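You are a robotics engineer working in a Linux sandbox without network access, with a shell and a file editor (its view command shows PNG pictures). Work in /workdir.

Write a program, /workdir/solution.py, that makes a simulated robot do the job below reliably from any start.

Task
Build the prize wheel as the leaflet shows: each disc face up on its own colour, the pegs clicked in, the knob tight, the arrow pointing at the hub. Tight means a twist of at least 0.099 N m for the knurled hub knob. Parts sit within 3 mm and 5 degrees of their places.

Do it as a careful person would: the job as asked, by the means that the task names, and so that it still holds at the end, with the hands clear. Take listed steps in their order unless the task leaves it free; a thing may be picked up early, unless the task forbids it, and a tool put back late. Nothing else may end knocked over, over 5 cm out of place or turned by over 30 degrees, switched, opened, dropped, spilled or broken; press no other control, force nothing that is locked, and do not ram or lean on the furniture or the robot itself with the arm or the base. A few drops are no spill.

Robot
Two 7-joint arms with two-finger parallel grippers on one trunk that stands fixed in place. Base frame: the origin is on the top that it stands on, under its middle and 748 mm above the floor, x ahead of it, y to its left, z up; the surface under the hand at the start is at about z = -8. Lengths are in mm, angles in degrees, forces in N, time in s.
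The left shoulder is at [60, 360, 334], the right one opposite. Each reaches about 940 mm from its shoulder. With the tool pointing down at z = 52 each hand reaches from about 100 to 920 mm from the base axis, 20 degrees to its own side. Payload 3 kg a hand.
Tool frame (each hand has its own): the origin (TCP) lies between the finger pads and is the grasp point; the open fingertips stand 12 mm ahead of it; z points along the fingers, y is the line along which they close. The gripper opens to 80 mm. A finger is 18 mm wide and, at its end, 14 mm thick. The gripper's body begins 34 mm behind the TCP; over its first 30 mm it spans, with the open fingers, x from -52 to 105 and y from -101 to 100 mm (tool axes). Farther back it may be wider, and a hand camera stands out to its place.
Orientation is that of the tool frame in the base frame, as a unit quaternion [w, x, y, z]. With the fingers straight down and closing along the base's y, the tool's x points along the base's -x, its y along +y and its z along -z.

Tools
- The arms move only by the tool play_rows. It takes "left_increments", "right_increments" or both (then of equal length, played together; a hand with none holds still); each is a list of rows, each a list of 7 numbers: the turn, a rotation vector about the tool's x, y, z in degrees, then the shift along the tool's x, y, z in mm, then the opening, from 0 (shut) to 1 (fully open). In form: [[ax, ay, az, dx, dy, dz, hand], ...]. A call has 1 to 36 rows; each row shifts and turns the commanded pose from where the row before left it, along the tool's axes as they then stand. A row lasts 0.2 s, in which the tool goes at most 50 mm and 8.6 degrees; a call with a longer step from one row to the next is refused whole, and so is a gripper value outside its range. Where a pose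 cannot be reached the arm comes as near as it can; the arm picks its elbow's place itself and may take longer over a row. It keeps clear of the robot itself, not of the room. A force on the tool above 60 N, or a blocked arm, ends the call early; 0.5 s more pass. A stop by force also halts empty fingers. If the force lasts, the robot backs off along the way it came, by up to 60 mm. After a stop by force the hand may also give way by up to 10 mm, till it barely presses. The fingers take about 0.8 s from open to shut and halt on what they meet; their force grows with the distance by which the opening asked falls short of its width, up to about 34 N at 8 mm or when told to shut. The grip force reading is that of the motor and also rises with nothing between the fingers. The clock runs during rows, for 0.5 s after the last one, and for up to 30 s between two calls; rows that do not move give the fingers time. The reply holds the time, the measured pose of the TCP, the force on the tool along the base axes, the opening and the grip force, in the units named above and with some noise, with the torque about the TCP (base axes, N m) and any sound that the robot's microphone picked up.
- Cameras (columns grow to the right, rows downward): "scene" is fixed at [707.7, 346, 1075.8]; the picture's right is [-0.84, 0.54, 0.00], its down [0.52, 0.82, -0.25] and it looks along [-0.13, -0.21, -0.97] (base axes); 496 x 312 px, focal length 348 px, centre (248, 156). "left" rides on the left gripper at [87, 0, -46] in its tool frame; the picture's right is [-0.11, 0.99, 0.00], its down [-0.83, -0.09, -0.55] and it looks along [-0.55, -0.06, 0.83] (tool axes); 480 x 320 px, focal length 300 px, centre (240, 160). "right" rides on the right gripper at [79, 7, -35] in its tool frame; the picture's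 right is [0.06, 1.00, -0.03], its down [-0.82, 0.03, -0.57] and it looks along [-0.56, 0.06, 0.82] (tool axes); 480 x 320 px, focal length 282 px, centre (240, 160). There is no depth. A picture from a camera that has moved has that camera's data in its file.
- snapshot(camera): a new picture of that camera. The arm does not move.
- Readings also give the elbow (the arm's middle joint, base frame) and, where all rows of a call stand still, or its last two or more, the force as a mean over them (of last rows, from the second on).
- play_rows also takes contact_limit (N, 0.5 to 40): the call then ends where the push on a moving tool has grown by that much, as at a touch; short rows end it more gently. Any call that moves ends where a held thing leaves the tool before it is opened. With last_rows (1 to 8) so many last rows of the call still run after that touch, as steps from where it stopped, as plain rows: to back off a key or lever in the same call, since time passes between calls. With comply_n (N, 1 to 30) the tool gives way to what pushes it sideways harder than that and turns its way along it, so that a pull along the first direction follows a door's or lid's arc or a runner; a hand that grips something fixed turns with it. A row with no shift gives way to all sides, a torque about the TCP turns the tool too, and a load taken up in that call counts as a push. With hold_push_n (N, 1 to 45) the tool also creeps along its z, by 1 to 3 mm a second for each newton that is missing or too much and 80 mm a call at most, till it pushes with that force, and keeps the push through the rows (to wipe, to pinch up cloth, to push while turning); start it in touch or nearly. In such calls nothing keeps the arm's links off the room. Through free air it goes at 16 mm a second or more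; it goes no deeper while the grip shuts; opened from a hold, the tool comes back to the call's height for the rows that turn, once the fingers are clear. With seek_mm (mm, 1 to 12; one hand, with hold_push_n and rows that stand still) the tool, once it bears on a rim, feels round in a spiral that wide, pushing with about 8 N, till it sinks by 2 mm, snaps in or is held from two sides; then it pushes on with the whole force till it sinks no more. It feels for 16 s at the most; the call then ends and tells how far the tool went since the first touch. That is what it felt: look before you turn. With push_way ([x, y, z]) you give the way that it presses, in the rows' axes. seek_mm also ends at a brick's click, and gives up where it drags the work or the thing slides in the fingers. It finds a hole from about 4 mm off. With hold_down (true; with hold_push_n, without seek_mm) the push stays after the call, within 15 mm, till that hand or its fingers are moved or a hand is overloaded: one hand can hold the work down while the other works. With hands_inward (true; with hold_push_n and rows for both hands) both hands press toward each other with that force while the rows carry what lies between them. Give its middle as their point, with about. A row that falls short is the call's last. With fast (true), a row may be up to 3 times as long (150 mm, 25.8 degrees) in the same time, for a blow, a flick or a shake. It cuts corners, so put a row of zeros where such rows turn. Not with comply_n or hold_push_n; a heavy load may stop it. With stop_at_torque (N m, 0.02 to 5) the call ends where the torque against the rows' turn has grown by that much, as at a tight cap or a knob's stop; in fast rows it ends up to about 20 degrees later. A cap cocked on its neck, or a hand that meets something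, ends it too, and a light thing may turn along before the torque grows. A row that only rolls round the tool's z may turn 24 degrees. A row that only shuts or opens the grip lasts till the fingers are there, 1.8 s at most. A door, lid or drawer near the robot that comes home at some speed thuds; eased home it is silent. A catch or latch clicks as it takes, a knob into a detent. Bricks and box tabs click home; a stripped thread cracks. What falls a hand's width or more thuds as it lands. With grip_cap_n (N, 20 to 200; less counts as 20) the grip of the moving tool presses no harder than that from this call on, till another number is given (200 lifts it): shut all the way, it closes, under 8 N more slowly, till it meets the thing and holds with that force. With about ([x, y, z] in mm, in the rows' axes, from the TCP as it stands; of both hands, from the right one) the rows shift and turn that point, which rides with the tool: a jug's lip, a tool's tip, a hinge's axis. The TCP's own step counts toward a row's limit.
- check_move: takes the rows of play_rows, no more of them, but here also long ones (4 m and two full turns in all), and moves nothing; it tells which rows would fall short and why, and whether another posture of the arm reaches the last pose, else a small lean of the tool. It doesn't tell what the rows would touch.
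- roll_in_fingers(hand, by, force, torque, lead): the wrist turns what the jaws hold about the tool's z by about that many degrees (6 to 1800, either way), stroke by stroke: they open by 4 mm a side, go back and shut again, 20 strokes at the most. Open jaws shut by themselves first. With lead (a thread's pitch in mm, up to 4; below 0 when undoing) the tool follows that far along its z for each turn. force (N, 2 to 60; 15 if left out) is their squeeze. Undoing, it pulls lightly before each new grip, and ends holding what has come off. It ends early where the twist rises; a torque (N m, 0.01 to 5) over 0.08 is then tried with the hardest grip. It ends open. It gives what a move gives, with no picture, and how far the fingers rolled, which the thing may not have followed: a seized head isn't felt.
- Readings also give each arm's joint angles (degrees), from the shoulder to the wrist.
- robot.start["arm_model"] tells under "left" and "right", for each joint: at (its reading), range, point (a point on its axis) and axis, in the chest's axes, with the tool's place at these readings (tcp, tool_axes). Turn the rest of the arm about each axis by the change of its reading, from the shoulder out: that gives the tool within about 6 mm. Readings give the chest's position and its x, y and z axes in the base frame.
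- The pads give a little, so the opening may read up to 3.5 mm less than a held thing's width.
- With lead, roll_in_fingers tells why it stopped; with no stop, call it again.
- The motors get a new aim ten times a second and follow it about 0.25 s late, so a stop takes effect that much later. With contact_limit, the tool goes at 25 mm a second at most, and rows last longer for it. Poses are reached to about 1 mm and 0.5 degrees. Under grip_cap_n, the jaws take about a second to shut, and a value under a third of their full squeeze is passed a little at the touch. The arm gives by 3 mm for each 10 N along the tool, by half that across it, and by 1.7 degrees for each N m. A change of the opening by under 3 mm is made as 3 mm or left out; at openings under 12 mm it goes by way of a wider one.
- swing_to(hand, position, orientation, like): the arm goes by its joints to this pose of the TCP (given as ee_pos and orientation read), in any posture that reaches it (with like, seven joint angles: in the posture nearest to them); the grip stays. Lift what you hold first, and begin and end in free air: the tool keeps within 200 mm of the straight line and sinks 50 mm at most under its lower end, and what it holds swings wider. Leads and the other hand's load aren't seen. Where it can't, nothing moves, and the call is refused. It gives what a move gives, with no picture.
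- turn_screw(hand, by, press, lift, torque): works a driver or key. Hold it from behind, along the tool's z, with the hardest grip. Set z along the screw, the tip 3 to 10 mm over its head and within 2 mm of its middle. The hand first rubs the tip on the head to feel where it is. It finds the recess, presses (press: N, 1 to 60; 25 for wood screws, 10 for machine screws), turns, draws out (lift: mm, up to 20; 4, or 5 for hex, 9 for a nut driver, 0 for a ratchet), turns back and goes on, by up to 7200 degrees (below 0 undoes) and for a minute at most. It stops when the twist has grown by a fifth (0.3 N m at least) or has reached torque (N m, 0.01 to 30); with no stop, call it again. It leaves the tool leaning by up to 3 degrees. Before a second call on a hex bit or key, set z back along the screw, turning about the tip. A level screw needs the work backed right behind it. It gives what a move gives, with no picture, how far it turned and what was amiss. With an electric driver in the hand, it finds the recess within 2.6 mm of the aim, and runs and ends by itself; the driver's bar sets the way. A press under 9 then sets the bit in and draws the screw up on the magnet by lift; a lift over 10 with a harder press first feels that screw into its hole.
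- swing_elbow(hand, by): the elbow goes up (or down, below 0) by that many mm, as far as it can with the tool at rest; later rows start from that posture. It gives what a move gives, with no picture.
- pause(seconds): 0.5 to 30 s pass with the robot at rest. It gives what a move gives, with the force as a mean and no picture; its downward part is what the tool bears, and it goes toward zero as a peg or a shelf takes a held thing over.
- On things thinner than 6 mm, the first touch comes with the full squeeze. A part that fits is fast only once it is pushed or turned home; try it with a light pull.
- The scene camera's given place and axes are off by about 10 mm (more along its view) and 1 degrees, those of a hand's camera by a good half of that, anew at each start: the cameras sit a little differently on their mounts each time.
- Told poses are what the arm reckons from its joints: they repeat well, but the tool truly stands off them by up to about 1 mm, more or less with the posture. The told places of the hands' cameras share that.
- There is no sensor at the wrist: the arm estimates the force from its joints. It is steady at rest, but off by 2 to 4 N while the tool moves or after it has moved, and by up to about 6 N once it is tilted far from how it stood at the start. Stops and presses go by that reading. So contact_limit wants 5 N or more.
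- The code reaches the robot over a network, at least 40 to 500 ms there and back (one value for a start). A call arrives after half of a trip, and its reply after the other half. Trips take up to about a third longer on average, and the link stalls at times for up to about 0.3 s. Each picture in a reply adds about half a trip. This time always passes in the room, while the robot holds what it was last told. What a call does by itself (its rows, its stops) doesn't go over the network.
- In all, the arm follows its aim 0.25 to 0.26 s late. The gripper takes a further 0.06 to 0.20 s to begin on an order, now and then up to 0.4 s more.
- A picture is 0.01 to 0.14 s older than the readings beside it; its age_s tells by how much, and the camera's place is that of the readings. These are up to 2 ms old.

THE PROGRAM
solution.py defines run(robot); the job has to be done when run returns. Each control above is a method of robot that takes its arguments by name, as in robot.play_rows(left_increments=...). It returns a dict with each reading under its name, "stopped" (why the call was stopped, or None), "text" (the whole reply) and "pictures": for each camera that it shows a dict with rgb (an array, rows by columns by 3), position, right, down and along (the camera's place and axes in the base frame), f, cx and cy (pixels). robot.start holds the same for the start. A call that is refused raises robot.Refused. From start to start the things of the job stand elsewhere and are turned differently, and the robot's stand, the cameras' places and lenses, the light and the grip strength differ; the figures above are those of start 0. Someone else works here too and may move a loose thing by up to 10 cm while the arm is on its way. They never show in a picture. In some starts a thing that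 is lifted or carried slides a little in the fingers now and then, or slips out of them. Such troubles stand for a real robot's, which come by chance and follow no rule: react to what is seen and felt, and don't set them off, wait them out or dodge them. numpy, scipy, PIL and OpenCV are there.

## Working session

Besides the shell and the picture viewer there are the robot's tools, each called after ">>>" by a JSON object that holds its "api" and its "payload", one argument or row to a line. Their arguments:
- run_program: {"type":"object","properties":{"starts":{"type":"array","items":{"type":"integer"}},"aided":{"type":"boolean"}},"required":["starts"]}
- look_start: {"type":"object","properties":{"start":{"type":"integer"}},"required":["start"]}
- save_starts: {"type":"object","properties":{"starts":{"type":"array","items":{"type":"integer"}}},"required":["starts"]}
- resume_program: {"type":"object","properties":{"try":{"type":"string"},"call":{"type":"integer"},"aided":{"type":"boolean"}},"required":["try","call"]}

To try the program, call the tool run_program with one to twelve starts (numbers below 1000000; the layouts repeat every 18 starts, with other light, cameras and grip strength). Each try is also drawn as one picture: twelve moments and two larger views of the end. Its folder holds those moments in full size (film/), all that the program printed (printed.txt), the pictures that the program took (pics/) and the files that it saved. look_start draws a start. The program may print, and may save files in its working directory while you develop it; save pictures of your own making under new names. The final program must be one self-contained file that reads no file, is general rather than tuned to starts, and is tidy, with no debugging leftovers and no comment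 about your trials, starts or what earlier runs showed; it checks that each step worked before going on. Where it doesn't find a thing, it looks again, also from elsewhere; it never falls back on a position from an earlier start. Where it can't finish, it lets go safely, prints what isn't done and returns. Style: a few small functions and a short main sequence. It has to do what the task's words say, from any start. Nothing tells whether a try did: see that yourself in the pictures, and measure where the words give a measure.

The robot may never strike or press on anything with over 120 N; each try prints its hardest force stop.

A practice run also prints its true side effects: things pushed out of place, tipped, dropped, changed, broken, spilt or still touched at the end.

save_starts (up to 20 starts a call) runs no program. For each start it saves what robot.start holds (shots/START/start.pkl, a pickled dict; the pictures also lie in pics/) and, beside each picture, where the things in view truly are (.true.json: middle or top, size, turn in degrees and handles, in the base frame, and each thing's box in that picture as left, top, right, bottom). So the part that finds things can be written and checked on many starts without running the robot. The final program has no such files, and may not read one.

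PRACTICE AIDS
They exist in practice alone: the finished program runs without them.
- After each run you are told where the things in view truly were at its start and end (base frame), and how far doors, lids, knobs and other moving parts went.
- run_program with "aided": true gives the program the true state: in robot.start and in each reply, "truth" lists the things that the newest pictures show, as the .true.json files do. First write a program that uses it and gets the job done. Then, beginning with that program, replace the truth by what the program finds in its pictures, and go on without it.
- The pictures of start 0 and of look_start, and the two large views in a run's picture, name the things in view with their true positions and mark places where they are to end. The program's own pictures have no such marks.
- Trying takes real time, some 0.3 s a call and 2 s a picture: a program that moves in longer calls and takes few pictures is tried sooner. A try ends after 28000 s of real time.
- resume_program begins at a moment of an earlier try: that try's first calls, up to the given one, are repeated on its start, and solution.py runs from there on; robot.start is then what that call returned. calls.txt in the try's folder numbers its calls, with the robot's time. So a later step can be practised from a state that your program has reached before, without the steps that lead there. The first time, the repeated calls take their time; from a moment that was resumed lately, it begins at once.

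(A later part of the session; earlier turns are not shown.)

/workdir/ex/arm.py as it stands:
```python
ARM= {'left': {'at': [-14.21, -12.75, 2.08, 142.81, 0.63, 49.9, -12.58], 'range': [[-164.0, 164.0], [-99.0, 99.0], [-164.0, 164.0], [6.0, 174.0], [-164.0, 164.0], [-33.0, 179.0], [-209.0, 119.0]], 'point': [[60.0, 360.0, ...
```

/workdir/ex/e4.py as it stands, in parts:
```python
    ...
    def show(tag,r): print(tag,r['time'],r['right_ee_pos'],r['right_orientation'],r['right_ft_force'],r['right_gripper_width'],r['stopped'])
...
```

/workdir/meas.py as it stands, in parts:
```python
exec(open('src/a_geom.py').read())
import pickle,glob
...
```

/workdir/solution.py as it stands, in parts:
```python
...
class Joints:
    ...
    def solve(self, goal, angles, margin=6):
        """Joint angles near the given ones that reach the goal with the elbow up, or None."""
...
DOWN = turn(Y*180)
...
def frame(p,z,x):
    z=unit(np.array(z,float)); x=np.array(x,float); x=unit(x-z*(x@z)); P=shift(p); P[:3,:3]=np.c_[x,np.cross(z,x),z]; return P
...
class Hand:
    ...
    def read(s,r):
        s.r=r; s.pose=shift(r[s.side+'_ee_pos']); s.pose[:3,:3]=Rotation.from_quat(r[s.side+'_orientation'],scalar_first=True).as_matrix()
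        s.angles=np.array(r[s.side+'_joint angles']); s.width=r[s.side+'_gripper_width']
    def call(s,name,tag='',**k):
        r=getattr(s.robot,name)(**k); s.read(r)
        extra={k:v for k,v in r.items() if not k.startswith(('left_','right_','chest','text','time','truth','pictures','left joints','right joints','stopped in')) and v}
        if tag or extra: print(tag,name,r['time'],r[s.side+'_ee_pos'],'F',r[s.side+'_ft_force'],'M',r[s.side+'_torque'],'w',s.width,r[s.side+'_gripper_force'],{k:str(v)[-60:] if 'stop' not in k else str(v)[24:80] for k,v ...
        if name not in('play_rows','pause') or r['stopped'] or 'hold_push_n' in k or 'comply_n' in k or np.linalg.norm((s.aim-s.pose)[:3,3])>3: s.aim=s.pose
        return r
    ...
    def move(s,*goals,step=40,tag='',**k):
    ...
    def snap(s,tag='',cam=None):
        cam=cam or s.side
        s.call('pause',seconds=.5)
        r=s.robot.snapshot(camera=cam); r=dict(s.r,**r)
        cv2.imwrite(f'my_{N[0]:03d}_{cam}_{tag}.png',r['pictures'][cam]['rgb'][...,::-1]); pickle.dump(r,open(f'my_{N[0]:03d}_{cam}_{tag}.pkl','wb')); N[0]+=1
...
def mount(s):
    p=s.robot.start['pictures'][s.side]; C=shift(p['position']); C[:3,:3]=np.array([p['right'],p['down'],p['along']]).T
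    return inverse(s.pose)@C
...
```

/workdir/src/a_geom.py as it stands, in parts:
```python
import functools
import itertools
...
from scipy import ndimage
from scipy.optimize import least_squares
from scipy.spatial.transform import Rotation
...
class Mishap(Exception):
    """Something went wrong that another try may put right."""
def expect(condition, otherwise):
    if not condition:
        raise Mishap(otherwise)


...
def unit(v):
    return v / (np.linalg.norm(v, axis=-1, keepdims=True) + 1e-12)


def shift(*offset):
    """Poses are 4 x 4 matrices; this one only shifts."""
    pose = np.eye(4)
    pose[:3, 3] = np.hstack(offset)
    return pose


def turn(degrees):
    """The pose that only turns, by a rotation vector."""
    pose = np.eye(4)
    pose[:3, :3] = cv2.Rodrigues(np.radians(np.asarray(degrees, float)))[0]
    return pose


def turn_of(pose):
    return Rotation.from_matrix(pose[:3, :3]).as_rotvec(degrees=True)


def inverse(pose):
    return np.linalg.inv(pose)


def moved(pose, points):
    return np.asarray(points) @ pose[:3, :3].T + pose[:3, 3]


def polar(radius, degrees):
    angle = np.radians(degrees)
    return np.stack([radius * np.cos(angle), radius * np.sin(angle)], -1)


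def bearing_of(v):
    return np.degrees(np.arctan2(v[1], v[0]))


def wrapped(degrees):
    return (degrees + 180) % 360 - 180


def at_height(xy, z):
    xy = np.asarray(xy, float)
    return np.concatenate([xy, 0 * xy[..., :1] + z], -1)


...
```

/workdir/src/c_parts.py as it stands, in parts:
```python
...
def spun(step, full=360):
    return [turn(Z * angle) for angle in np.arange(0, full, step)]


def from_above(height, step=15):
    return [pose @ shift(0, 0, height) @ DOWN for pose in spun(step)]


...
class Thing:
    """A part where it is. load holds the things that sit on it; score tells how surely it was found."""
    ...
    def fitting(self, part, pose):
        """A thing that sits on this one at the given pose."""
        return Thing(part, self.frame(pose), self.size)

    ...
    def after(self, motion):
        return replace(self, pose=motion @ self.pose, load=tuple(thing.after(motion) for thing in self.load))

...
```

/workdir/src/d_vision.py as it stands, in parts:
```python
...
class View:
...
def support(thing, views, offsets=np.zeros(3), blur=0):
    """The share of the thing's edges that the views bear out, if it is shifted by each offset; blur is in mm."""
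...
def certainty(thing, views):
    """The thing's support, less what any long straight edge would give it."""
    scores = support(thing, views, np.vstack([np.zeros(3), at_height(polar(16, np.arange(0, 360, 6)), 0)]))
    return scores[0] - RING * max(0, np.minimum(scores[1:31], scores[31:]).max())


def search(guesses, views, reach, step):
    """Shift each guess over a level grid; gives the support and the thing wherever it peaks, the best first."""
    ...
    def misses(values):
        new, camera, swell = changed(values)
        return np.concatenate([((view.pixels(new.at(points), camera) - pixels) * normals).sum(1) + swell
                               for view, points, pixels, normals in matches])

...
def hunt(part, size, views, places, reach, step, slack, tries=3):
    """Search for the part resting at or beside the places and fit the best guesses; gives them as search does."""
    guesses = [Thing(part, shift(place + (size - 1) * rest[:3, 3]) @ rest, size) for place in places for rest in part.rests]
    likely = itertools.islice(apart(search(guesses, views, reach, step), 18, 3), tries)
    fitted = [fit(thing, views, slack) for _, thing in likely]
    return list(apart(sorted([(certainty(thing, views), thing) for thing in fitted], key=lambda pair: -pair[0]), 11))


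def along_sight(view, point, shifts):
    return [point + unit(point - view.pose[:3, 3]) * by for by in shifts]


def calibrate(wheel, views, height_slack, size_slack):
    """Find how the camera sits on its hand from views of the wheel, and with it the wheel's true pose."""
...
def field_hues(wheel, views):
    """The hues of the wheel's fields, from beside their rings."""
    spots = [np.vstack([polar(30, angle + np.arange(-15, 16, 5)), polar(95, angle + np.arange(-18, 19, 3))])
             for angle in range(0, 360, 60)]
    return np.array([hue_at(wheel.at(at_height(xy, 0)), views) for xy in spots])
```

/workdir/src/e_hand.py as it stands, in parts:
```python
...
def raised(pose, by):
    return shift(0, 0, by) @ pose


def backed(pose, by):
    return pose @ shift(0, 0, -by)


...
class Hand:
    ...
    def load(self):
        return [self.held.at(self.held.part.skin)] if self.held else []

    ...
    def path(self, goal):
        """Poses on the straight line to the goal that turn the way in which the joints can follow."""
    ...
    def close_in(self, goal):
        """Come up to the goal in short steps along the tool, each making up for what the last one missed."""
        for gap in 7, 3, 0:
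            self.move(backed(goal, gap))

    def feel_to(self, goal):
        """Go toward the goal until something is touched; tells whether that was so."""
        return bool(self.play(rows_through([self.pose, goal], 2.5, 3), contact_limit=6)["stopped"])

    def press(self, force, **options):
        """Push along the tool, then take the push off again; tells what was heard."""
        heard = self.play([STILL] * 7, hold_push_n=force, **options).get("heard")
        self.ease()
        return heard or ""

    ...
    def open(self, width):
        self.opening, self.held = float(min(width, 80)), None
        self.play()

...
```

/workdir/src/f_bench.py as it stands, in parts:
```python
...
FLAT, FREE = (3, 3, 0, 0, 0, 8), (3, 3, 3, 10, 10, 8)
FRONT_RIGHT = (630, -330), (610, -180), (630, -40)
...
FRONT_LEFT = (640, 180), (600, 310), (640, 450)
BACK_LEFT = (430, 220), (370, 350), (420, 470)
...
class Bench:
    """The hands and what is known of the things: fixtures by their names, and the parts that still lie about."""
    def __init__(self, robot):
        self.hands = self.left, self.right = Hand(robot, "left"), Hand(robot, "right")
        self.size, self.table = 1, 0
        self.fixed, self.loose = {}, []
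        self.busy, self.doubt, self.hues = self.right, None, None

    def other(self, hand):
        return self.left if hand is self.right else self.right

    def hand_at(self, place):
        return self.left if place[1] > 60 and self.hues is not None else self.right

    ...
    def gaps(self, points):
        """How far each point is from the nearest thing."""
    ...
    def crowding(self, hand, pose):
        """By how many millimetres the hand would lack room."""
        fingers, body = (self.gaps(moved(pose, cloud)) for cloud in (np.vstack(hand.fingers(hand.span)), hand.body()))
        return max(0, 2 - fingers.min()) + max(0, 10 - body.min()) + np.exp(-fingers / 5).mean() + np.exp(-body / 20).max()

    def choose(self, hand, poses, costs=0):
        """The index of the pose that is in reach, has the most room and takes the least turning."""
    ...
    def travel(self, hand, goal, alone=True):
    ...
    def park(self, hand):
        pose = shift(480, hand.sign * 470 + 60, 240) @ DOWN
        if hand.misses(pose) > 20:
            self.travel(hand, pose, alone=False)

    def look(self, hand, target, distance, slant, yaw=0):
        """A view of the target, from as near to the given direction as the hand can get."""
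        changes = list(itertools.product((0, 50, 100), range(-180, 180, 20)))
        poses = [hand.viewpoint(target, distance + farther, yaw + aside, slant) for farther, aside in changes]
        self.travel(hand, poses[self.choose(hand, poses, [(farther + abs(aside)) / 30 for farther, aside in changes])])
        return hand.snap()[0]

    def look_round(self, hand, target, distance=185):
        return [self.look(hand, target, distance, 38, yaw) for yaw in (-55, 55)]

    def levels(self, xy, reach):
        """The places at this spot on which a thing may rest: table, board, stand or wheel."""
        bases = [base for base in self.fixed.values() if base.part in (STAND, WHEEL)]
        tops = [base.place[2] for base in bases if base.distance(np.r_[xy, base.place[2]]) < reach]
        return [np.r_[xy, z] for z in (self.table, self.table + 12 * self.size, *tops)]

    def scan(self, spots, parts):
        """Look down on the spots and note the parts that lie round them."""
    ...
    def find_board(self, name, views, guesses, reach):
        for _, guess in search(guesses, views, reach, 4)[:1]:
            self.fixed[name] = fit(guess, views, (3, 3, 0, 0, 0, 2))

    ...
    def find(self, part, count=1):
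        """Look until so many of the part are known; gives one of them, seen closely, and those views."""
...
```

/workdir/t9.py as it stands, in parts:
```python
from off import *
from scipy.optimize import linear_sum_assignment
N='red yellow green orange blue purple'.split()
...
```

```bash
cd /workdir; cat > src/g_skills.py <<'EOF'


# ---------------------------------------------------------------- taking and placing

def lying_grip(peg, along, yaw, aside=0):
    """The tool's pose over a lying peg; with no yaw, the peg's head points away from the hand's camera."""
    axis = peg.pose[:3, 2]
    side = unit(np.cross(Z, axis))
    pose = shift(peg.place)
    pose[:3, :3] = np.c_[axis, side, np.cross(axis, side)]
    return pose @ shift(along, aside, 7.8) @ turn(Z * yaw) @ DOWN


def grips_on(thing):
    """The ways to take the thing, the most wanted first: the tool's poses and the opening."""
    width = thing.size * thing.part.width
    if thing.part is not PEG or thing.tilt < 40:
        return [([thing.frame(grip) for grip in thing.part.grips], width + room) for room in (14, 6)]
    return [([lying_grip(thing, -6.5, 0)], width + 10), ([lying_grip(thing, -6.5, 0)], width + 4),
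            ([lying_grip(thing, along, yaw) for along in range(-9, 16, 3) for yaw in (0, 180)], width + 5),
            ([lying_grip(thing, 0, yaw, aside) for aside in (-5, 0, 5) for yaw in (90, 270)], 34 * thing.size + 7)]


def best_grip(bench, hand, thing):
    options = []
    for rank, (poses, hand.opening) in enumerate(grips_on(thing)):
        with contextlib.suppress(Mishap):
            pose = poses[bench.choose(hand, poses)]
            options.append((bench.crowding(hand, pose) + .7 * rank, rank, pose, hand.opening))
    expect(options, f"the {thing.part.name} is out of reach")
    return min(options)[2:]


def pick(bench, thing, views):
    """Pick the thing up; gives the hand that holds it."""
    hand = bench.hand_at(thing.place)
    grip, hand.opening = best_grip(bench, hand, thing)
    depth = FINGERTIP + 3 - moved(inverse(grip), thing.at(thing.part.skin))[:, 2].min()
    bench.loose.append(thing)
    bench.travel(hand, backed(grip, depth + 35))
    bench.loose.remove(thing)
    view = hand.snap()[0]
    seen = fit(thing, views + [view, view], FLAT)
    expect(support(seen, [view]) > .5 * support(thing, views), f"the {thing.part.name} is no longer where it was")
    grip = seen.pose @ inverse(thing.pose) @ grip
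    hand.close_in(backed(grip, depth))
    hand.feel_to(grip)
    expect(hand.misses(grip) < 6, f"the fingers met something beside the {thing.part.name}")
    hand.grip(seen)
    hand.move(backed(hand.pose, 14), raised(backed(hand.pose, 14), 10), stride=8)
    return hand


def holder(bench):
    return next((hand for hand in bench.hands if hand.held), None)


def take(bench, part, count=1):
    return holder(bench) or pick(bench, *bench.find(part, count))


def let_go(hand, rise=30):
    hand.open(hand.width + 9)
    hand.move(backed(hand.pose, rise))


def lay_down(bench, hand):
    """Set the held thing on the nearest free and level spot, turned so that it is easily taken again."""
    ring = at_height(np.vstack([polar(radius, np.arange(0, 360, 20)) for radius in (10, 25, 40)]), 0)
    spots = [spot for xy in itertools.product(range(380, 641, 20), range(-360, 461, 20)) for spot in bench.levels(xy, 0)[:2]]
    spots.sort(key=lambda spot: np.linalg.norm(spot - hand.pose[:3, 3]))
    spot = next((spot for spot in spots
                 if bench.gaps(spot + ring + 4 * Z).min() > 3 and bench.gaps(spot + ring - 4 * Z).max() < 0), None)
    expect(spot is not None, "there is no free spot")
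    poses = [shift(spot) @ pose for pose in from_above(hand.load()[0][:, 2].max())]
    goal = poses[bench.choose(hand, poses, [3 * ((pose @ hand.held.pose)[0, 2] < -.05) for pose in poses])]
    bench.travel(hand, raised(goal, 12))
    hand.feel_to(raised(goal, -15))
    thing = hand.held.after(hand.pose)
    let_go(hand)
    bench.loose.append(replace(thing, score=1))


def hand_over(bench, giver):
    """The other hand takes the peg by its head."""
    taker, sign = bench.other(giver), giver.sign
    offers = [shift(520, 270 * sign, bench.table + z) @ turn(-45 * sign * X) @ turn(-90 * sign * Z) @ DOWN for z in (135, 170)]
    bench.travel(giver, offers[bench.choose(giver, offers, [0, 1])], alone=False)
    giver.snap()
    meeting = giver.pose @ shift(giver.held.place - 17 * bench.size * X) @ turn(90 * Y) @ turn(-90 * sign * Z)
    taker.opening = 26
    bench.travel(taker, backed(meeting, 50), alone=False)
    taker.close_in(backed(meeting, 16))
    taker.snap()
    taker.feel_to(meeting)
    peg = giver.held.after(giver.pose)
    taker.grip(peg)
    taker.held = replace(peg, pose=shift(taker.held.place) @ DOWN)
    giver.open(26)
    taker.move(backed(taker.pose, 45))
    giver.move(backed(giver.pose, 30))
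    return taker


def hover(bench, hand, base, seats, height, costs=0):
    """Carry the held thing over its seat on the base and look at both; gives the tool's pose in which it would sit."""
    goals = [base.frame(seat) @ inverse(hand.held.pose) for seat in seats]
    index = bench.choose(hand, goals, costs)
    bench.travel(hand, raised(goals[index], height))
    view, own = hand.snap()
    hand.held = fit(hand.held, [own], (.7, .5, .3))
    if base.part is not SPINDLE:
        base = fit(base, [view], (2, 2, .3, 0, 0, 2))
        expect(support(base, [view]) > base.part.sure, f"the {base.part.name} is no longer where it was")
    return base.frame(seats[index]) @ inverse(hand.held.pose)


def lower(hand, goal, entry):
    """Come down on the goal from above its entry; gives by how much the tool stops above it."""
    hand.close_in(raised(goal, entry + 3))
    hand.feel_to(raised(goal, -3))
    return (hand.pose - goal)[2, 3]


def seat(hand, goal, entry, play):
    """Lower the held thing into its seat, feeling for it where it lands on the rim, and let go."""
    if lower(hand, goal, entry) > play:
        hand.press(10, seek_mm=4)
    expect((hand.pose - goal)[2, 3] < play, f"the {hand.held.part.name} did not go home")
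    let_go(hand, 35)


def sits(thing, views):
    """Whether the views show the thing where it ought to be."""
    seen = fit(thing, views, (2, 2, 2))
    return np.linalg.norm(seen.place - thing.place) < 3 and certainty(seen, views) > .8 * thing.part.sure
EOF
cat > src/h_steps.py <<'EOF'


# ---------------------------------------------------------------- getting to know the bench

def best(found, part):
    expect(found and found[0][0] > part.sure, f"the {part.name} is not to be seen")
    return found[0][1]


def circle_wheel(bench, hand, target):
    ways = (230, 30, -70), (195, 20, 0), (215, 15, 70), (240, 42, 140)
    return [bench.look(hand, target, distance, slant, yaw - 40 * (hand is bench.left)) for distance, slant, yaw in ways]


def measure_wheel(bench):
    """The wheel tells the kit's size, how the right camera sits and, by a touch on its hub, the table's height."""
    hand = bench.right
    view = bench.look(hand, (500, -240, 0), 400, 0)
    places = [place for xy in itertools.product((430, 530), (-300, -200))
              for place in along_sight(view, np.r_[xy, 5.], range(-48, 49, 16))]
    wheel = best(hunt(WHEEL, 1, [view], places, 70, 5, (9, 9, 9, 0, 0, 3)), WHEEL)
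    views = [view] + circle_wheel(bench, hand, (*wheel.place[:2], 25))
    wheel = calibrate(wheel, views, 20, 5)
    hub = shift(wheel.at([0, 0, 28]) + Z * FINGERTIP) @ DOWN
    hand.opening = 0
    bench.travel(hand, raised(hub, 50))
    hand.move(raised(hub, 10))
    expect(hand.feel_to(raised(hub, -10)), "the wheel's hub is not where it was seen")
    wheel = calibrate(wheel.after(shift(0, 0, (hand.pose - hub)[2, 3])), views, 0, 5)
    hand.move(raised(hub, 50))
    hand.opening = 80
    bench.size, bench.table = wheel.size, wheel.place[2] - 20 * wheel.size
    bench.fixed["wheel"] = wheel
    views += bench.scan(FRONT_RIGHT, (BEARING, KNOB, POST))
    guesses = [Thing(BOARD, shift(wheel.place[:2], bench.table) @ turn(Z * yaw) @ shift(45 * bench.size * X), bench.size)
               for yaw in range(-25, 26)]
    bench.find_board("right board", views, guesses, 4)


def find_stand(bench, hand):
    """Find the stand, its spindle and its socket for the post."""
    view = bench.look(hand, (500, 60, bench.table), 400, 0)
    stand = best(hunt(STAND, bench.size, [view], [np.r_[480, 60, bench.table]], 180, 5, (5, 5, 0, 0, 0, 3)), STAND)
    corners = [fit(stand.fitting(MORTISE, pose @ shift(CORNER, 0) @ turn(225 * Z)), [view], (1, 1, 0)) for pose in spun(90)]
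    index = np.argmax([certainty(corner, [view]) for corner in corners])
    stand.pose = stand.pose @ spun(90)[index]
    bench.fixed.update(stand=stand, spindle=stand.fitting(SPINDLE, np.eye(4)), mortise=corners[index])


def view_fixture(bench, hand, name):
    """Look closely at the spindle or the post's socket; gives the views."""
    for _ in range(2):
        if name in bench.fixed:
            views = bench.look_round(hand, bench.fixed[name].at([0, 0, 35]), 200)
            seen = fit(bench.fixed[name], views, (2, 2, 0))
            if support(seen, views) > seen.part.sure:
                bench.fixed[name] = seen
                return views
        find_stand(bench, hand)
    raise Mishap(f"the {name} is not to be seen")


def survey_left(bench):
    """Learn how the left camera sits, and find what lies on its side."""
    wheel = bench.fixed["wheel"]
    views = circle_wheel(bench, bench.left, wheel.at([0, 0, 10]))
    bench.fixed["wheel"] = wheel = calibrate(wheel, views, 0, 0)
    bench.hues = field_hues(wheel, views)
    views = bench.scan(BACK_LEFT, (DISC, ARROW)) + bench.scan(FRONT_LEFT[::-1], (DISC, ARROW, PEG))
    guesses = [Thing(BOARD, shift(540, 350, bench.table) @ pose, bench.size) for pose in spun(2) if pose[0, 0] > .9]
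    bench.find_board("left board", views, guesses, 120)
    board = bench.fixed["left board"]
    board.load = tuple(board.fitting(HOLDER, shift(x, y, 12)) for x in (65, 115) for y in (-90, -40, 10))


def view_wheel(bench, hand):
    """Find the mounted wheel anew, as it turns freely; gives the views."""
    wheel = bench.fixed["wheel"]
    views = [bench.look(hand, wheel.at([0, 0, 5]), 260, 24, yaw) for yaw in (-60, 60)]
    for reach in 6, 110:
        guesses = [wheel.after(wheel.pose @ turn(Z * yaw) @ inverse(wheel.pose)) for yaw in range(-30, 30, 3)]
        for _, guess in search(guesses, views, reach, 3)[:1]:
            seen = fit(guess, views, FLAT)
            if support(seen, views) > WHEEL.sure:
                bench.fixed["wheel"] = seen
                return views
    raise Mishap("the wheel is not to be seen on its stand")


def take_stock(bench, hand):
    """Note which discs and pegs sit on the wheel."""
    views = view_wheel(bench, hand)
    wheel = bench.fixed["wheel"]
    hues = field_hues(wheel, views)
    wheel.pose = wheel.pose @ spun(60)[np.argmin([np.nansum(abs(wrapped(np.roll(hues, -k) - bench.hues))) for k in range(6)])]
    for part, seats in SEATS.items():
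        bench.filled[part] = [k for k, pose in enumerate(seats) if sits(wheel.fitting(part, pose), views)]
    wheel.load = tuple(wheel.fitting(part, SEATS[part][k]) for part in SEATS for k in bench.filled[part])


# ---------------------------------------------------------------- the leaflet's steps

SEATS = {KNOB: [shift(0, 0, 28.5)], DISC: [shift(xy, 0) for xy in RINGS],
         PEG: [turn(Z * bearing_of(xy)) @ shift(94, 0, 17.4) for xy in SOCKETS]}


def bearing_is_on(bench):
    if "wheel" not in bench.fixed:
        measure_wheel(bench)
    views = view_fixture(bench, bench.right, "spindle")
    return sits(bench.fixed["spindle"].fitting(BEARING, np.eye(4)), views)


def mount_bearing(bench):
    hand = take(bench, BEARING)
    seat(hand, hover(bench, hand, bench.fixed["spindle"], spun(15), 80), 57 * bench.size, 16)


def wheel_is_on(bench):
    if np.linalg.norm(bench.fixed["wheel"].place - bench.fixed["spindle"].at([0, 0, 20])) > 10:
        return False
    view_wheel(bench, bench.right)
    return True


def mount_wheel(bench):
    hand = holder(bench)
    if not hand:
        views = view_wheel(bench, bench.right)
        hand = pick(bench, bench.fixed["wheel"], views)
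    seats = [shift(0, 0, 20) @ pose for pose in spun(15)]
    goal = hover(bench, hand, bench.fixed["spindle"], seats, 65)
    wheel = hand.held.after(goal)
    seat(hand, goal, 45 * bench.size, 8)
    bench.fixed["wheel"] = wheel


def knob_is_tight(bench):
    if bench.twisted:
        view_wheel(bench, bench.right)
        survey_left(bench)
    return bench.twisted


def screw_knob(bench):
    hand = take(bench, KNOB)
    spindle = bench.fixed["wheel"].fitting(SPINDLE, shift(0, 0, -20))
    goal = hover(bench, hand, spindle, [shift(0, 0, 48.5) @ pose for pose in spun(15)], 25)
    lower(hand, goal, 10)
    hand.held = None
    for _ in range(5):
        bench.twisted = "twist" in (hand.call("roll_in_fingers", hand=hand.side, by=1800, lead=1.25, torque=.16)["stopped"] or "")
        if bench.twisted:
            break
    let_go(hand)
    expect(bench.twisted, "the knob does not get tight")
    wheel = bench.fixed["wheel"]
    wheel.load = wheel.fitting(KNOB, SEATS[KNOB][0]),


def discs_are_in(bench):
    take_stock(bench, bench.left)
    return len(bench.filled[DISC]) == 6


def place_disc(bench):
    empty = [k for k in range(6) if k not in bench.filled[DISC]]
    hand = take(bench, DISC, len(empty))
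    hues = np.array([thing.hue for thing in [hand.held] + bench.loose if thing.part is DISC])
    _, fields = linear_sum_assignment(wrapped(hues[:len(empty), None] - bench.hues[empty]) ** 2)
    seats = [SEATS[DISC][empty[fields[0]]] @ pose for pose in spun(15)]
    seat(hand, hover(bench, hand, bench.fixed["wheel"], seats, 25), 4, 2.5)


def pegs_are_in(bench):
    take_stock(bench, bench.busy)
    return len(bench.filled[PEG]) == 6


def place_peg(bench):
    hand = take(bench, PEG)
    if hand.held.tilt < 140:
        if hand.held.pose[0, 2] > -.9 or hand.held.place[0] > -4:
            return lay_down(bench, hand)
        hand = hand_over(bench, hand)
    wheel = bench.fixed["wheel"]
    socket = min((pose for k, pose in enumerate(SEATS[PEG]) if k not in bench.filled[PEG]),
                 key=lambda pose: wheel.frame(pose)[1, 3])
    goal = hover(bench, hand, wheel, [socket @ pose for pose in spun(15)], 22)
    for offset in [(0, 0), (1.3, 0), (-1.3, 0), (0, 1.3), (0, -1.3)]:
        if lower(hand, goal @ shift(offset, 0), 8) < 6.5:
            break
    expect("snap" in hand.press(45), "the peg did not click in")
    let_go(hand)


def post_stands(bench):
    views = view_fixture(bench, bench.right, "mortise")
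    post = bench.fixed["mortise"].fitting(POST, shift(0, 0, .5))
    if sits(post, views):
        bench.fixed["post"] = post
    return "post" in bench.fixed


def set_post(bench):
    hand = take(bench, POST)
    seat(hand, hover(bench, hand, bench.fixed["mortise"], [shift(0, 0, .5) @ pose for pose in spun(90)], 45), 12, 5)


def arrow_points(bench):
    views = bench.look_round(bench.left, bench.fixed["post"].at([0, 0, 60]))
    bench.fixed["post"] = fit(bench.fixed["post"], views, (1, 1, 0))
    return sits(bench.fixed["post"].fitting(ARROW, shift(0, 0, 60)), views)


def fit_arrow(bench):
    hand = take(bench, ARROW)
    seat(hand, hover(bench, hand, bench.fixed["post"], [shift(0, 0, 60)], 40), 14, 5)


STEPS = [("the bearing on the spindle", bearing_is_on, mount_bearing), ("the wheel", wheel_is_on, mount_wheel),
         ("the knob", knob_is_tight, screw_knob), ("the discs", discs_are_in, place_disc), ("the pegs", pegs_are_in, place_peg),
         ("the post", post_stands, set_post), ("the arrow", arrow_points, fit_arrow)]


def carry_out(bench, is_done, work):
    mishaps = 0
    for _ in range(16):
        try:
            if is_done(bench):
                return True
            work(bench)
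        except Mishap as mishap:
            print("Mishap:", mishap)
            bench.doubt = bench.busy.pose[:2, 3]
            with contextlib.suppress(Mishap):
                bench.busy.move(backed(bench.busy.pose, 30))
            mishaps += 1
            if mishaps > 3:
                break
    return False


def run(robot):
    bench = Bench(robot)
    for index, (name, is_done, work) in enumerate(STEPS):
        if not carry_out(bench, is_done, work):
            print("Not done:", ", ".join(step[0] for step in STEPS[index:]))
            break
    for hand in bench.hands:
        bench.park(hand)
EOF
python3 - <<'EOF'
s=open('src/a_geom.py').read()
s=s.replace("import functools","import contextlib\nimport functools").replace("import least_squares","import linear_sum_assignment")
open('src/a_geom.py','w').write(s)
s=open('src/f_bench.py').read()
s=s.replace('''        self.fixed, self.loose = {}, []
''','''        self.fixed, self.loose, self.filled, self.twisted = {}, [], {}, False
''')
open('src/f_bench.py','w').write(s)
EOF
cat > dev.py <<'EOF'


# ================================================================ DEV ONLY
import pickle, sys, time, base64, zlib, traceback
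np.set_printoptions(suppress=True, precision=1, linewidth=200)
PARTS = {p.name: p for p in list(globals().values()) if isinstance(p, Part)}
D = dict(n=0, calls=0, t=0, log=[], truth=[], bench=None, events=[])
def pack(t): return t and (t.part.name, t.pose.tolist(), float(t.size), [pack(x) for x in t.load], float(t.hue), float(t.score))
def unpack(t): return t and Thing(PARTS[t[0]], np.array(t[1]), t[2], tuple(unpack(x) for x in t[3]), t[4], t[5])
def state(b):
    plain = {k: (v.tolist() if isinstance(v, (np.ndarray, np.generic)) else v) for k, v in vars(b).items() if k not in ('hands', 'left', 'right', 'fixed', 'loose', 'filled', 'busy')}
    return dict(plain=plain, fixed={k: pack(v) for k, v in b.fixed.items()}, loose=[pack(t) for t in b.loose], filled={p.name: v for p, v in b.filled.items()},
                busy=b.busy.side, hands=[(float(h.opening), pack(h.held), h.lens.error.tolist(), h.mount.tolist(), h.pose.tolist(), h.angles.tolist(), h.width) for h in b.hands], step=D.get('step'), call=D['calls'])
def restore(b, s):
    for k, v in s['plain'].items(): setattr(b, k, np.array(v) if isinstance(v, list) else v)
    b.fixed = {k: unpack(v) for k, v in s['fixed'].items()}; b.loose = [unpack(t) for t in s['loose']]
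    b.filled = {PARTS[k]: v for k, v in s['filled'].items()}; b.busy = getattr(b, s['busy'])
    for h, x in zip(b.hands, s['hands']): h.opening, h.held, h.lens.error, h.mount = x[0], unpack(x[1]), np.array(x[2]), np.array(x[3])
def log(*a):
    with open('log.txt', 'a') as f: print(f"{D['calls']:4d} {D['t']:6.1f}", *a, file=f)
def stack():
    return [f.name for f in traceback.extract_stack() if f.name in NAMES]
NAMES = {k for k, v in list(globals().items()) + list(vars(Bench).items()) + list(vars(Hand).items()) if callable(v)} - {'run', 'carry_out', 'call', 'play', 'snap', 'stack', 'log'}
TRUE = {'bearing': ('bearing', 6), 'knob': ('knob', 8.5), 'post': ('pointer post', 37), 'peg': ('peg', 0), 'disc': ('disc', 7.5), 'wheel': ('six', 10), 'arrow': ('arrow', 6), 'stand': ('stand', 19.5), 'spindle': ('stand', 19.5)}
def vs(t):
    if t is None: return 'None'
    out = f'{t.part.name} {t.place} tilt {t.tilt:.0f}'
    if t.part.name in TRUE:
        n, z = TRUE[t.part.name]; c = t.at([9.5 * (n == 'arrow'), 0, z])
        T = [x for x in D['truth'] if n in x['name']]
        if T:
            x = min(T, key=lambda x: np.linalg.norm(c - x['centre'])); out += f" ERR {c - x['centre']} true tilt {x['tilt']} {x['name'][:6]}"
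    return out
class Spy:
    def __init__(s, robot): s.robot, s.start, s.Refused = robot, robot.start, robot.Refused
    def __getattr__(s, name):
        def f(**k):
            D['calls'] += 1
            r = getattr(s.robot, name)(**k)
            if name == 'snapshot':
                D['truth'] = r.get('truth') or []; b = D['bench']; p = r['pictures'][k['camera']]; tag = '.'.join(stack())
                D['n'] += 1
                pickle.dump(dict(picture={k: v for k, v in p.items() if k != 'rgb'}, side=k['camera'], truth=D['truth'], state=state(b), tag=tag), open(f"v{D['n']:03d}.pkl", 'wb'))
                cv2.imwrite(f"v{D['n']:03d}.png", p['rgb'][..., ::-1]); log('PIC', D['n'], k['camera'], tag)
                return r
            D['t'] = r.get('time', D['t']); side = k.get('hand') or ('left' if 'left_increments' in k else 'right')
            extra = {a: v for a, v in r.items() if not a.startswith(('left_', 'right_', 'chest', 'text', 'time', 'truth', 'pictures')) and v}
            log('  ', side[0], '.'.join(stack()[-2:]), len(k.get(side + '_increments', '')), r[side + '_ee_pos'], 'F', r[side + '_ft_force'], 'w', r[side + '_gripper_width'], 'q', np.round(r[side + '_joint angles']).astype(int)[[2, 4, 5, 6]], {a: str(v)[:110] for a, v in extra.items()} or '')
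            return r
        return f
def watch(owner, name, show):
    old = owner[name] if isinstance(owner, dict) else getattr(owner, name)
    def wrapper(*a, **k):
        r = old(*a, **k); log(name.upper(), show(r, *a, **k)); return r
    owner.__setitem__(name, wrapper) if isinstance(owner, dict) else setattr(owner, name, wrapper)
G = globals()
watch(Bench, 'inspect', lambda r, b, g, v: f'guess {g.place} {g.score:.2f} -> {vs(r)} ' + (f'c {certainty(r, v):.2f}' if r else ''))
watch(Bench, 'scan', lambda r, b, s, parts: ''.join(f'\n        {t.score:.2f} hue {t.hue:.0f} {vs(t)}' for t in b.loose if t.part in parts))
watch(Bench, 'travel', lambda r, b, h, g, **k: f'miss {h.misses(g):.1f}')
watch(G, 'best_grip', lambda r, b, h, t: f'{r[0][:3, 3]} x {r[0][:3, 0]} open {r[1]:.0f} crowd {(setattr(h, "opening", r[1]), b.crowding(h, r[0]))[1]:.1f}')
watch(G, 'pick', lambda r, *a: f'held {r.held.place} {turn_of(r.held.pose)}')
watch(G, 'hover', lambda r, b, h, *a, **k: f'goal {r[:3, 3]} x {r[:3, 0]} crowd {b.crowding(h, r):.1f} held {h.held.place} {vs(h.held.after(h.pose))}')
watch(G, 'lower', lambda r, h, g, e: f'{r:.1f} off {(h.pose - g)[:2, 3]}')
watch(G, 'measure_wheel', lambda r, b: f"size {b.size:.3f} table {b.table:.1f} {b.right.lens.error[:3, 3]} {vs(b.fixed['wheel'])}")
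watch(G, 'view_fixture', lambda r, b, h, n: vs(b.fixed[n]) + str([(x['size'], x['foot_top_z']) for x in D['truth'] if 'stand' in x['name']]))
watch(G, 'view_wheel', lambda r, b, h: vs(b.fixed['wheel']) + f" yaw {bearing_of(b.fixed['wheel'].pose[:2, 0]):.1f} sup {support(b.fixed['wheel'], r):.2f}")
watch(G, 'take_stock', lambda r, b, h: {p.name: v for p, v in b.filled.items()})
_init, _carry, _run, _print = Bench.__init__, carry_out, run, print
def print(*a, **k):
    if 'file' not in k: log('PRINT', *a)
    _print(*a, **k)
def init(b, robot):
    _init(b, robot); D['bench'] = b
    if RESUME: restore(b, RESUME)
Bench.__init__ = init
def carry_out(b, is_done, work):
    D['step'] = [s[2] for s in STEPS].index(work)
    if RESUME and D['step'] < RESUME['step'] or D['step'] in SKIP: return True
    def done(b):
        pickle.dump(state(b), open(f"s{D['calls']:04d}.pkl", 'wb')); log('=====', is_done.__name__)
        if D['t'] > LIMIT: raise SystemError('time limit')
        return is_done(b)
    return _carry(b, done, work)
def run(robot):
    spy = Spy(robot)
    if RESUME:
        D['calls'] = RESUME['call'] + 1
        fake = dict(position=[0, 0, 0], right=X, down=Y, along=Z)
        spy.start = dict(robot.pause(seconds=.5), arm_model=ARM, pictures=dict(left=fake, right=fake))
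    try: _run(spy)
    except Exception: print(traceback.format_exc()[-900:])
    print('end', D['t'], 'calls', D['calls'], 'pics', D['n'])
EOF
cat > build.py <<'EOF'
import glob,sys,pickle
src=''.join(open(f).read() for f in sorted(glob.glob('src/*.py')))
a=dict(x.split('=') for x in sys.argv[1:])
if 'final' not in a:
    st=pickle.load(open(a['resume'],'rb')) if 'resume' in a else None
    src+=open('dev.py').read()+f"\nnan=np.nan\nRESUME={st!r}\nSKIP=[{a.get('skip','')}]\nLIMIT={a.get('limit',2500)}\n"+(open('ex/arm.py').read() if st else '')
    if 'extra' in a: src+='\n'+open(a['extra']).read()
open('solution.py','w').write(src); compile(src,'s','exec'); print(len(src.splitlines()),'lines')
EOF
cat > fake.py <<'EOF'
# dry run: kinematics only, blank pictures
import pickle,glob,os,time,sys,numpy as np
os.makedirs('/tmp/dry',exist_ok=True)
st=pickle.load(open(sorted(glob.glob('shots/*/start.pkl'))[0],'rb')); src=open('solution.py').read(); os.chdir('/tmp/dry')
exec(compile(src,'/workdir/solution.py','exec'))
class R:
    start=st; Refused=KeyError
    def __init__(s): s.h={k:Hand(s,k) for k in('left','right')}
    def play_rows(s,**k):
        side='left' if 'left_increments' in k else 'right'; h=s.h[side]
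        for r in k[side+'_increments']:
            h.pose=h.pose@shift(r[3:6])@turn(r[:3]); q=h.joints.solve(h.pose,h.angles,0); h.angles=h.angles if q is None else q
        return {side+'_ee_pos':h.pose[:3,3].round(1),side+'_orientation':np.roll(Rotation.from_matrix(h.pose[:3,:3]).as_quat(),1),side+'_joint angles':h.angles,side+'_ft_force':[0,0,0],side+'_gripper_width':r[6]*80,'stopped':None,'time':time.process_time()}
    def snapshot(s,camera):
        h=s.h[camera]; C=h.pose@h.mount
        return dict(pictures={camera:dict(st['pictures'][camera],position=C[:3,3],right=C[:3,0],down=C[:3,1],along=C[:3,2])})
if os.path.exists('log.txt'): os.remove('log.txt')
r=R(); b=Bench(Spy(r))
v=b.look(b.right,(500,-240,0),400,0); print(v.pose.round(2))
circle_wheel(b,b.right,(470,-260,25))
b.fixed['wheel']=Thing(WHEEL,shift(500,20,30)); b.hues=np.zeros(6)
b.scan(FRONT_LEFT,(PEG,))
b.left.held=Thing(PEG,shift(-6.5,0,7.8)@turn(-90*Y)); b.left.opening=11
try: hand_over(b,b.left)
except Mishap as m: print(m)
print(b.right.pose.round(2),b.left.pose.round(2))
lay_down(b,b.left)
_print(open('log.txt').read())
EOF
python3 build.py && python3 fake.py 2>&1 | tail -80 | cut -c1-160
```

```text
1339 lines
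[[ -1.    0.   -0.  520. ]
 [  0.    0.7   0.7 247.8]
 [  0.    0.7  -0.7 146.1]
 [  0.    0.    0.    1. ]] [[ -0.    1.   -0.  520. ]
 [  0.7   0.   -0.7 270. ]
 [ -0.7  -0.   -0.7 135. ]
 [  0.    0.    0.    1. ]]
   1    0.7    r travel.fly 9 [ 546.2 -252.4  326.6] F [0, 0, 0] w 80.0 q [  0   4 101  13] 
   1    0.7 TRAVEL miss 0.1
   2    0.7 PIC 1 right look
   2    0.7 PRINT [[   0.    1.    0.  500.]
 [   1.    0.   -0. -240.]
 [  -0.    0.   -1.  400.]
 [   0.    0.    0.    1.]]
   3    0.8    r travel.fly 9 [ 445.2 -228.4  183.6] F [0, 0, 0] w 80.0 q [ 0  7 37 86] 
   3    0.8 TRAVEL miss 0.1
   4    0.8 PIC 2 right circle_wheel.look
   5    0.8    r travel.fly 9 [ 471.9 -272.4  155.1] F [0, 0, 0] w 80.0 q [ 0  2 49 14] 
   5    0.8 TRAVEL miss 0.1
   6    0.8 PIC 3 right circle_wheel.look
   7    0.9    r travel.fly 8 [ 484.4 -256.7  173.7] F [0, 0, 0] w 80.0 q [  0 -21  50 -33] 
   7    0.9 TRAVEL miss 0.0
   8    0.9 PIC 4 right circle_wheel.look
   9    0.9    r travel.fly 12 [ 537.1 -300.1  179.7] F [0, 0, 0] w 80.0 q [   0   10   43 -138] 
   9    0.9 TRAVEL miss 0.1
  10    0.9 PIC 5 right circle_wheel.look
  11    1.0    l travel.fly 10 [669.1 189.2 192.1] F [0, 0, 0] w 80.0 q [ 0  6 91 18] 
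  11    1.0 TRAVEL miss 0.1
  12    1.0 PIC 6 left scan.look
  13    1.0    l travel.fly 7 [629.1 319.3 192.2] F [0, 0, 0] w 80.0 q [ 0  2 84  9] 
  13    1.0 TRAVEL miss 0.1
  14    1.0 PIC 7 left scan.look
  15    1.1    l travel.fly 7 [669.1 459.2 192.1] F [0, 0, 0] w 80.0 q [ 0 -4 89 -1] 
  15    1.1 TRAVEL miss 0.1
  16    1.1 PIC 8 left scan.look
  16    1.1 SCAN 
        0.29 hue 9 peg [472.2 407.7   6. ] tilt 90
        0.28 hue 10 peg [491.4 149.3  29. ] tilt 0
        0.27 hue 9 peg [512.3 547.6   6. ] tilt 90
        0.26 hue 8 peg [476.9 392.5  18. ] tilt 90
        0.25 hue 8 peg [516.9 532.5  18. ] tilt 90
        0.24 hue 10 peg [497.6 161.   47. ] tilt 0
        0.23 hue 9 peg [536.2 530.3   6. ] tilt 90
        0.21 hue 27 peg [749.6 339.    6. ] tilt 90
        0.19 hue 8 peg [604.4 533.9  17. ] tilt 0
        0.17 hue 22 peg [503.  243.3  17. ] tilt 0
        0.17 hue 10 peg [478.9 345.   18. ] tilt 90
        0.16 hue 21 peg [473.1 334.6   6. ] tilt 90
        0.16 hue 12 peg [481.6 110.    6. ] tilt 90
        0.16 hue 9 peg [478.3 125.7  17. ] tilt 0
        0.16 hue 24 peg [509.4 233.1  17. ] tilt 0
        0.15 hue 26 peg [775.3 307.   18. ] tilt 90
        0.15 hue 23 peg [709.5 516.9  18. ] tilt 90
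  17   18.0    l travel.fly 14 [520. 270. 135.] F [0, 0, 0] w 11.0 q [   0   63   52 -142] 
  17   18.0 TRAVEL miss 0.0
  18   18.0 PIC 9 left hand_over
  19   18.1    r travel.fly 14 [520.  212.6 181.4] F [0, 0, 0] w 26.0 q [  0  74  28 -13] 
  19   18.1 TRAVEL miss 0.1
  20   18.1    r close_in.move 2 [520.  231.6 162.4] F [0, 0, 0] w 26.0 q [  0  74  27 -13] 
  21   18.1    r close_in.move 1 [520.  234.4 159.5] F [0, 0, 0] w 26.0 q [  0  75  27 -13] 
  22   18.1    r close_in.move 1 [520.  236.6 157.5] F [0, 0, 0] w 26.0 q [  0  75  27 -13] 
  23   18.1 PIC 10 right hand_over
  24   18.1    r hand_over.feel_to 7 [520.  247.8 146.1] F [0, 0, 0] w 26.0 q [  0  75  27 -12] 
  25   18.1    r grip.open 1 [520.  247.8 146.1] F [0, 0, 0] w 0.0 q [  0  75  27 -12] 
  25   18.1 PRINT the fingers shut without the peg
  25   18.1 PRINT [[ -1.    0.   -0.  520. ]
 [  0.    0.7   0.7 247.8]
 [  0.    0.7  -0.7 146.1]
 [  0.    0.    0.    1. ]] [[ -0.    1.   -0.  520. ]
 [  0.7   0.   -0.7 270. ]
 [ -0.7  -0.   -0.7 135. ]
 [  0.    0.    0.    1. ]]
  26   18.3    r travel.fly 17 [ 480. -410.  240.] F [0, 0, 0] w 0.0 q [ 0  0 45 -7] 
  26   18.3 TRAVEL miss 0.0
  27   18.3    l travel.fly 12 [500.  260.   25.8] F [0, 0, 0] w 11.0 q [ -1   1  12 -63] 
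  27   18.3 TRAVEL miss 0.0
  28   18.3    l lay_down.feel_to 11 [500.  260.   -1.2] F [0, 0, 0] w 11.0 q [  0   0   9 -63] 
  29   18.3    l let_go.open 1 [500.  260.   -1.2] F [0, 0, 0] w 20.0 q [  0   0   9 -63] 
  30   18.3    l let_go.move 2 [500.  260.   28.8] F [0, 0, 0] w 20.0 q [  0   0  13 -62] 
```

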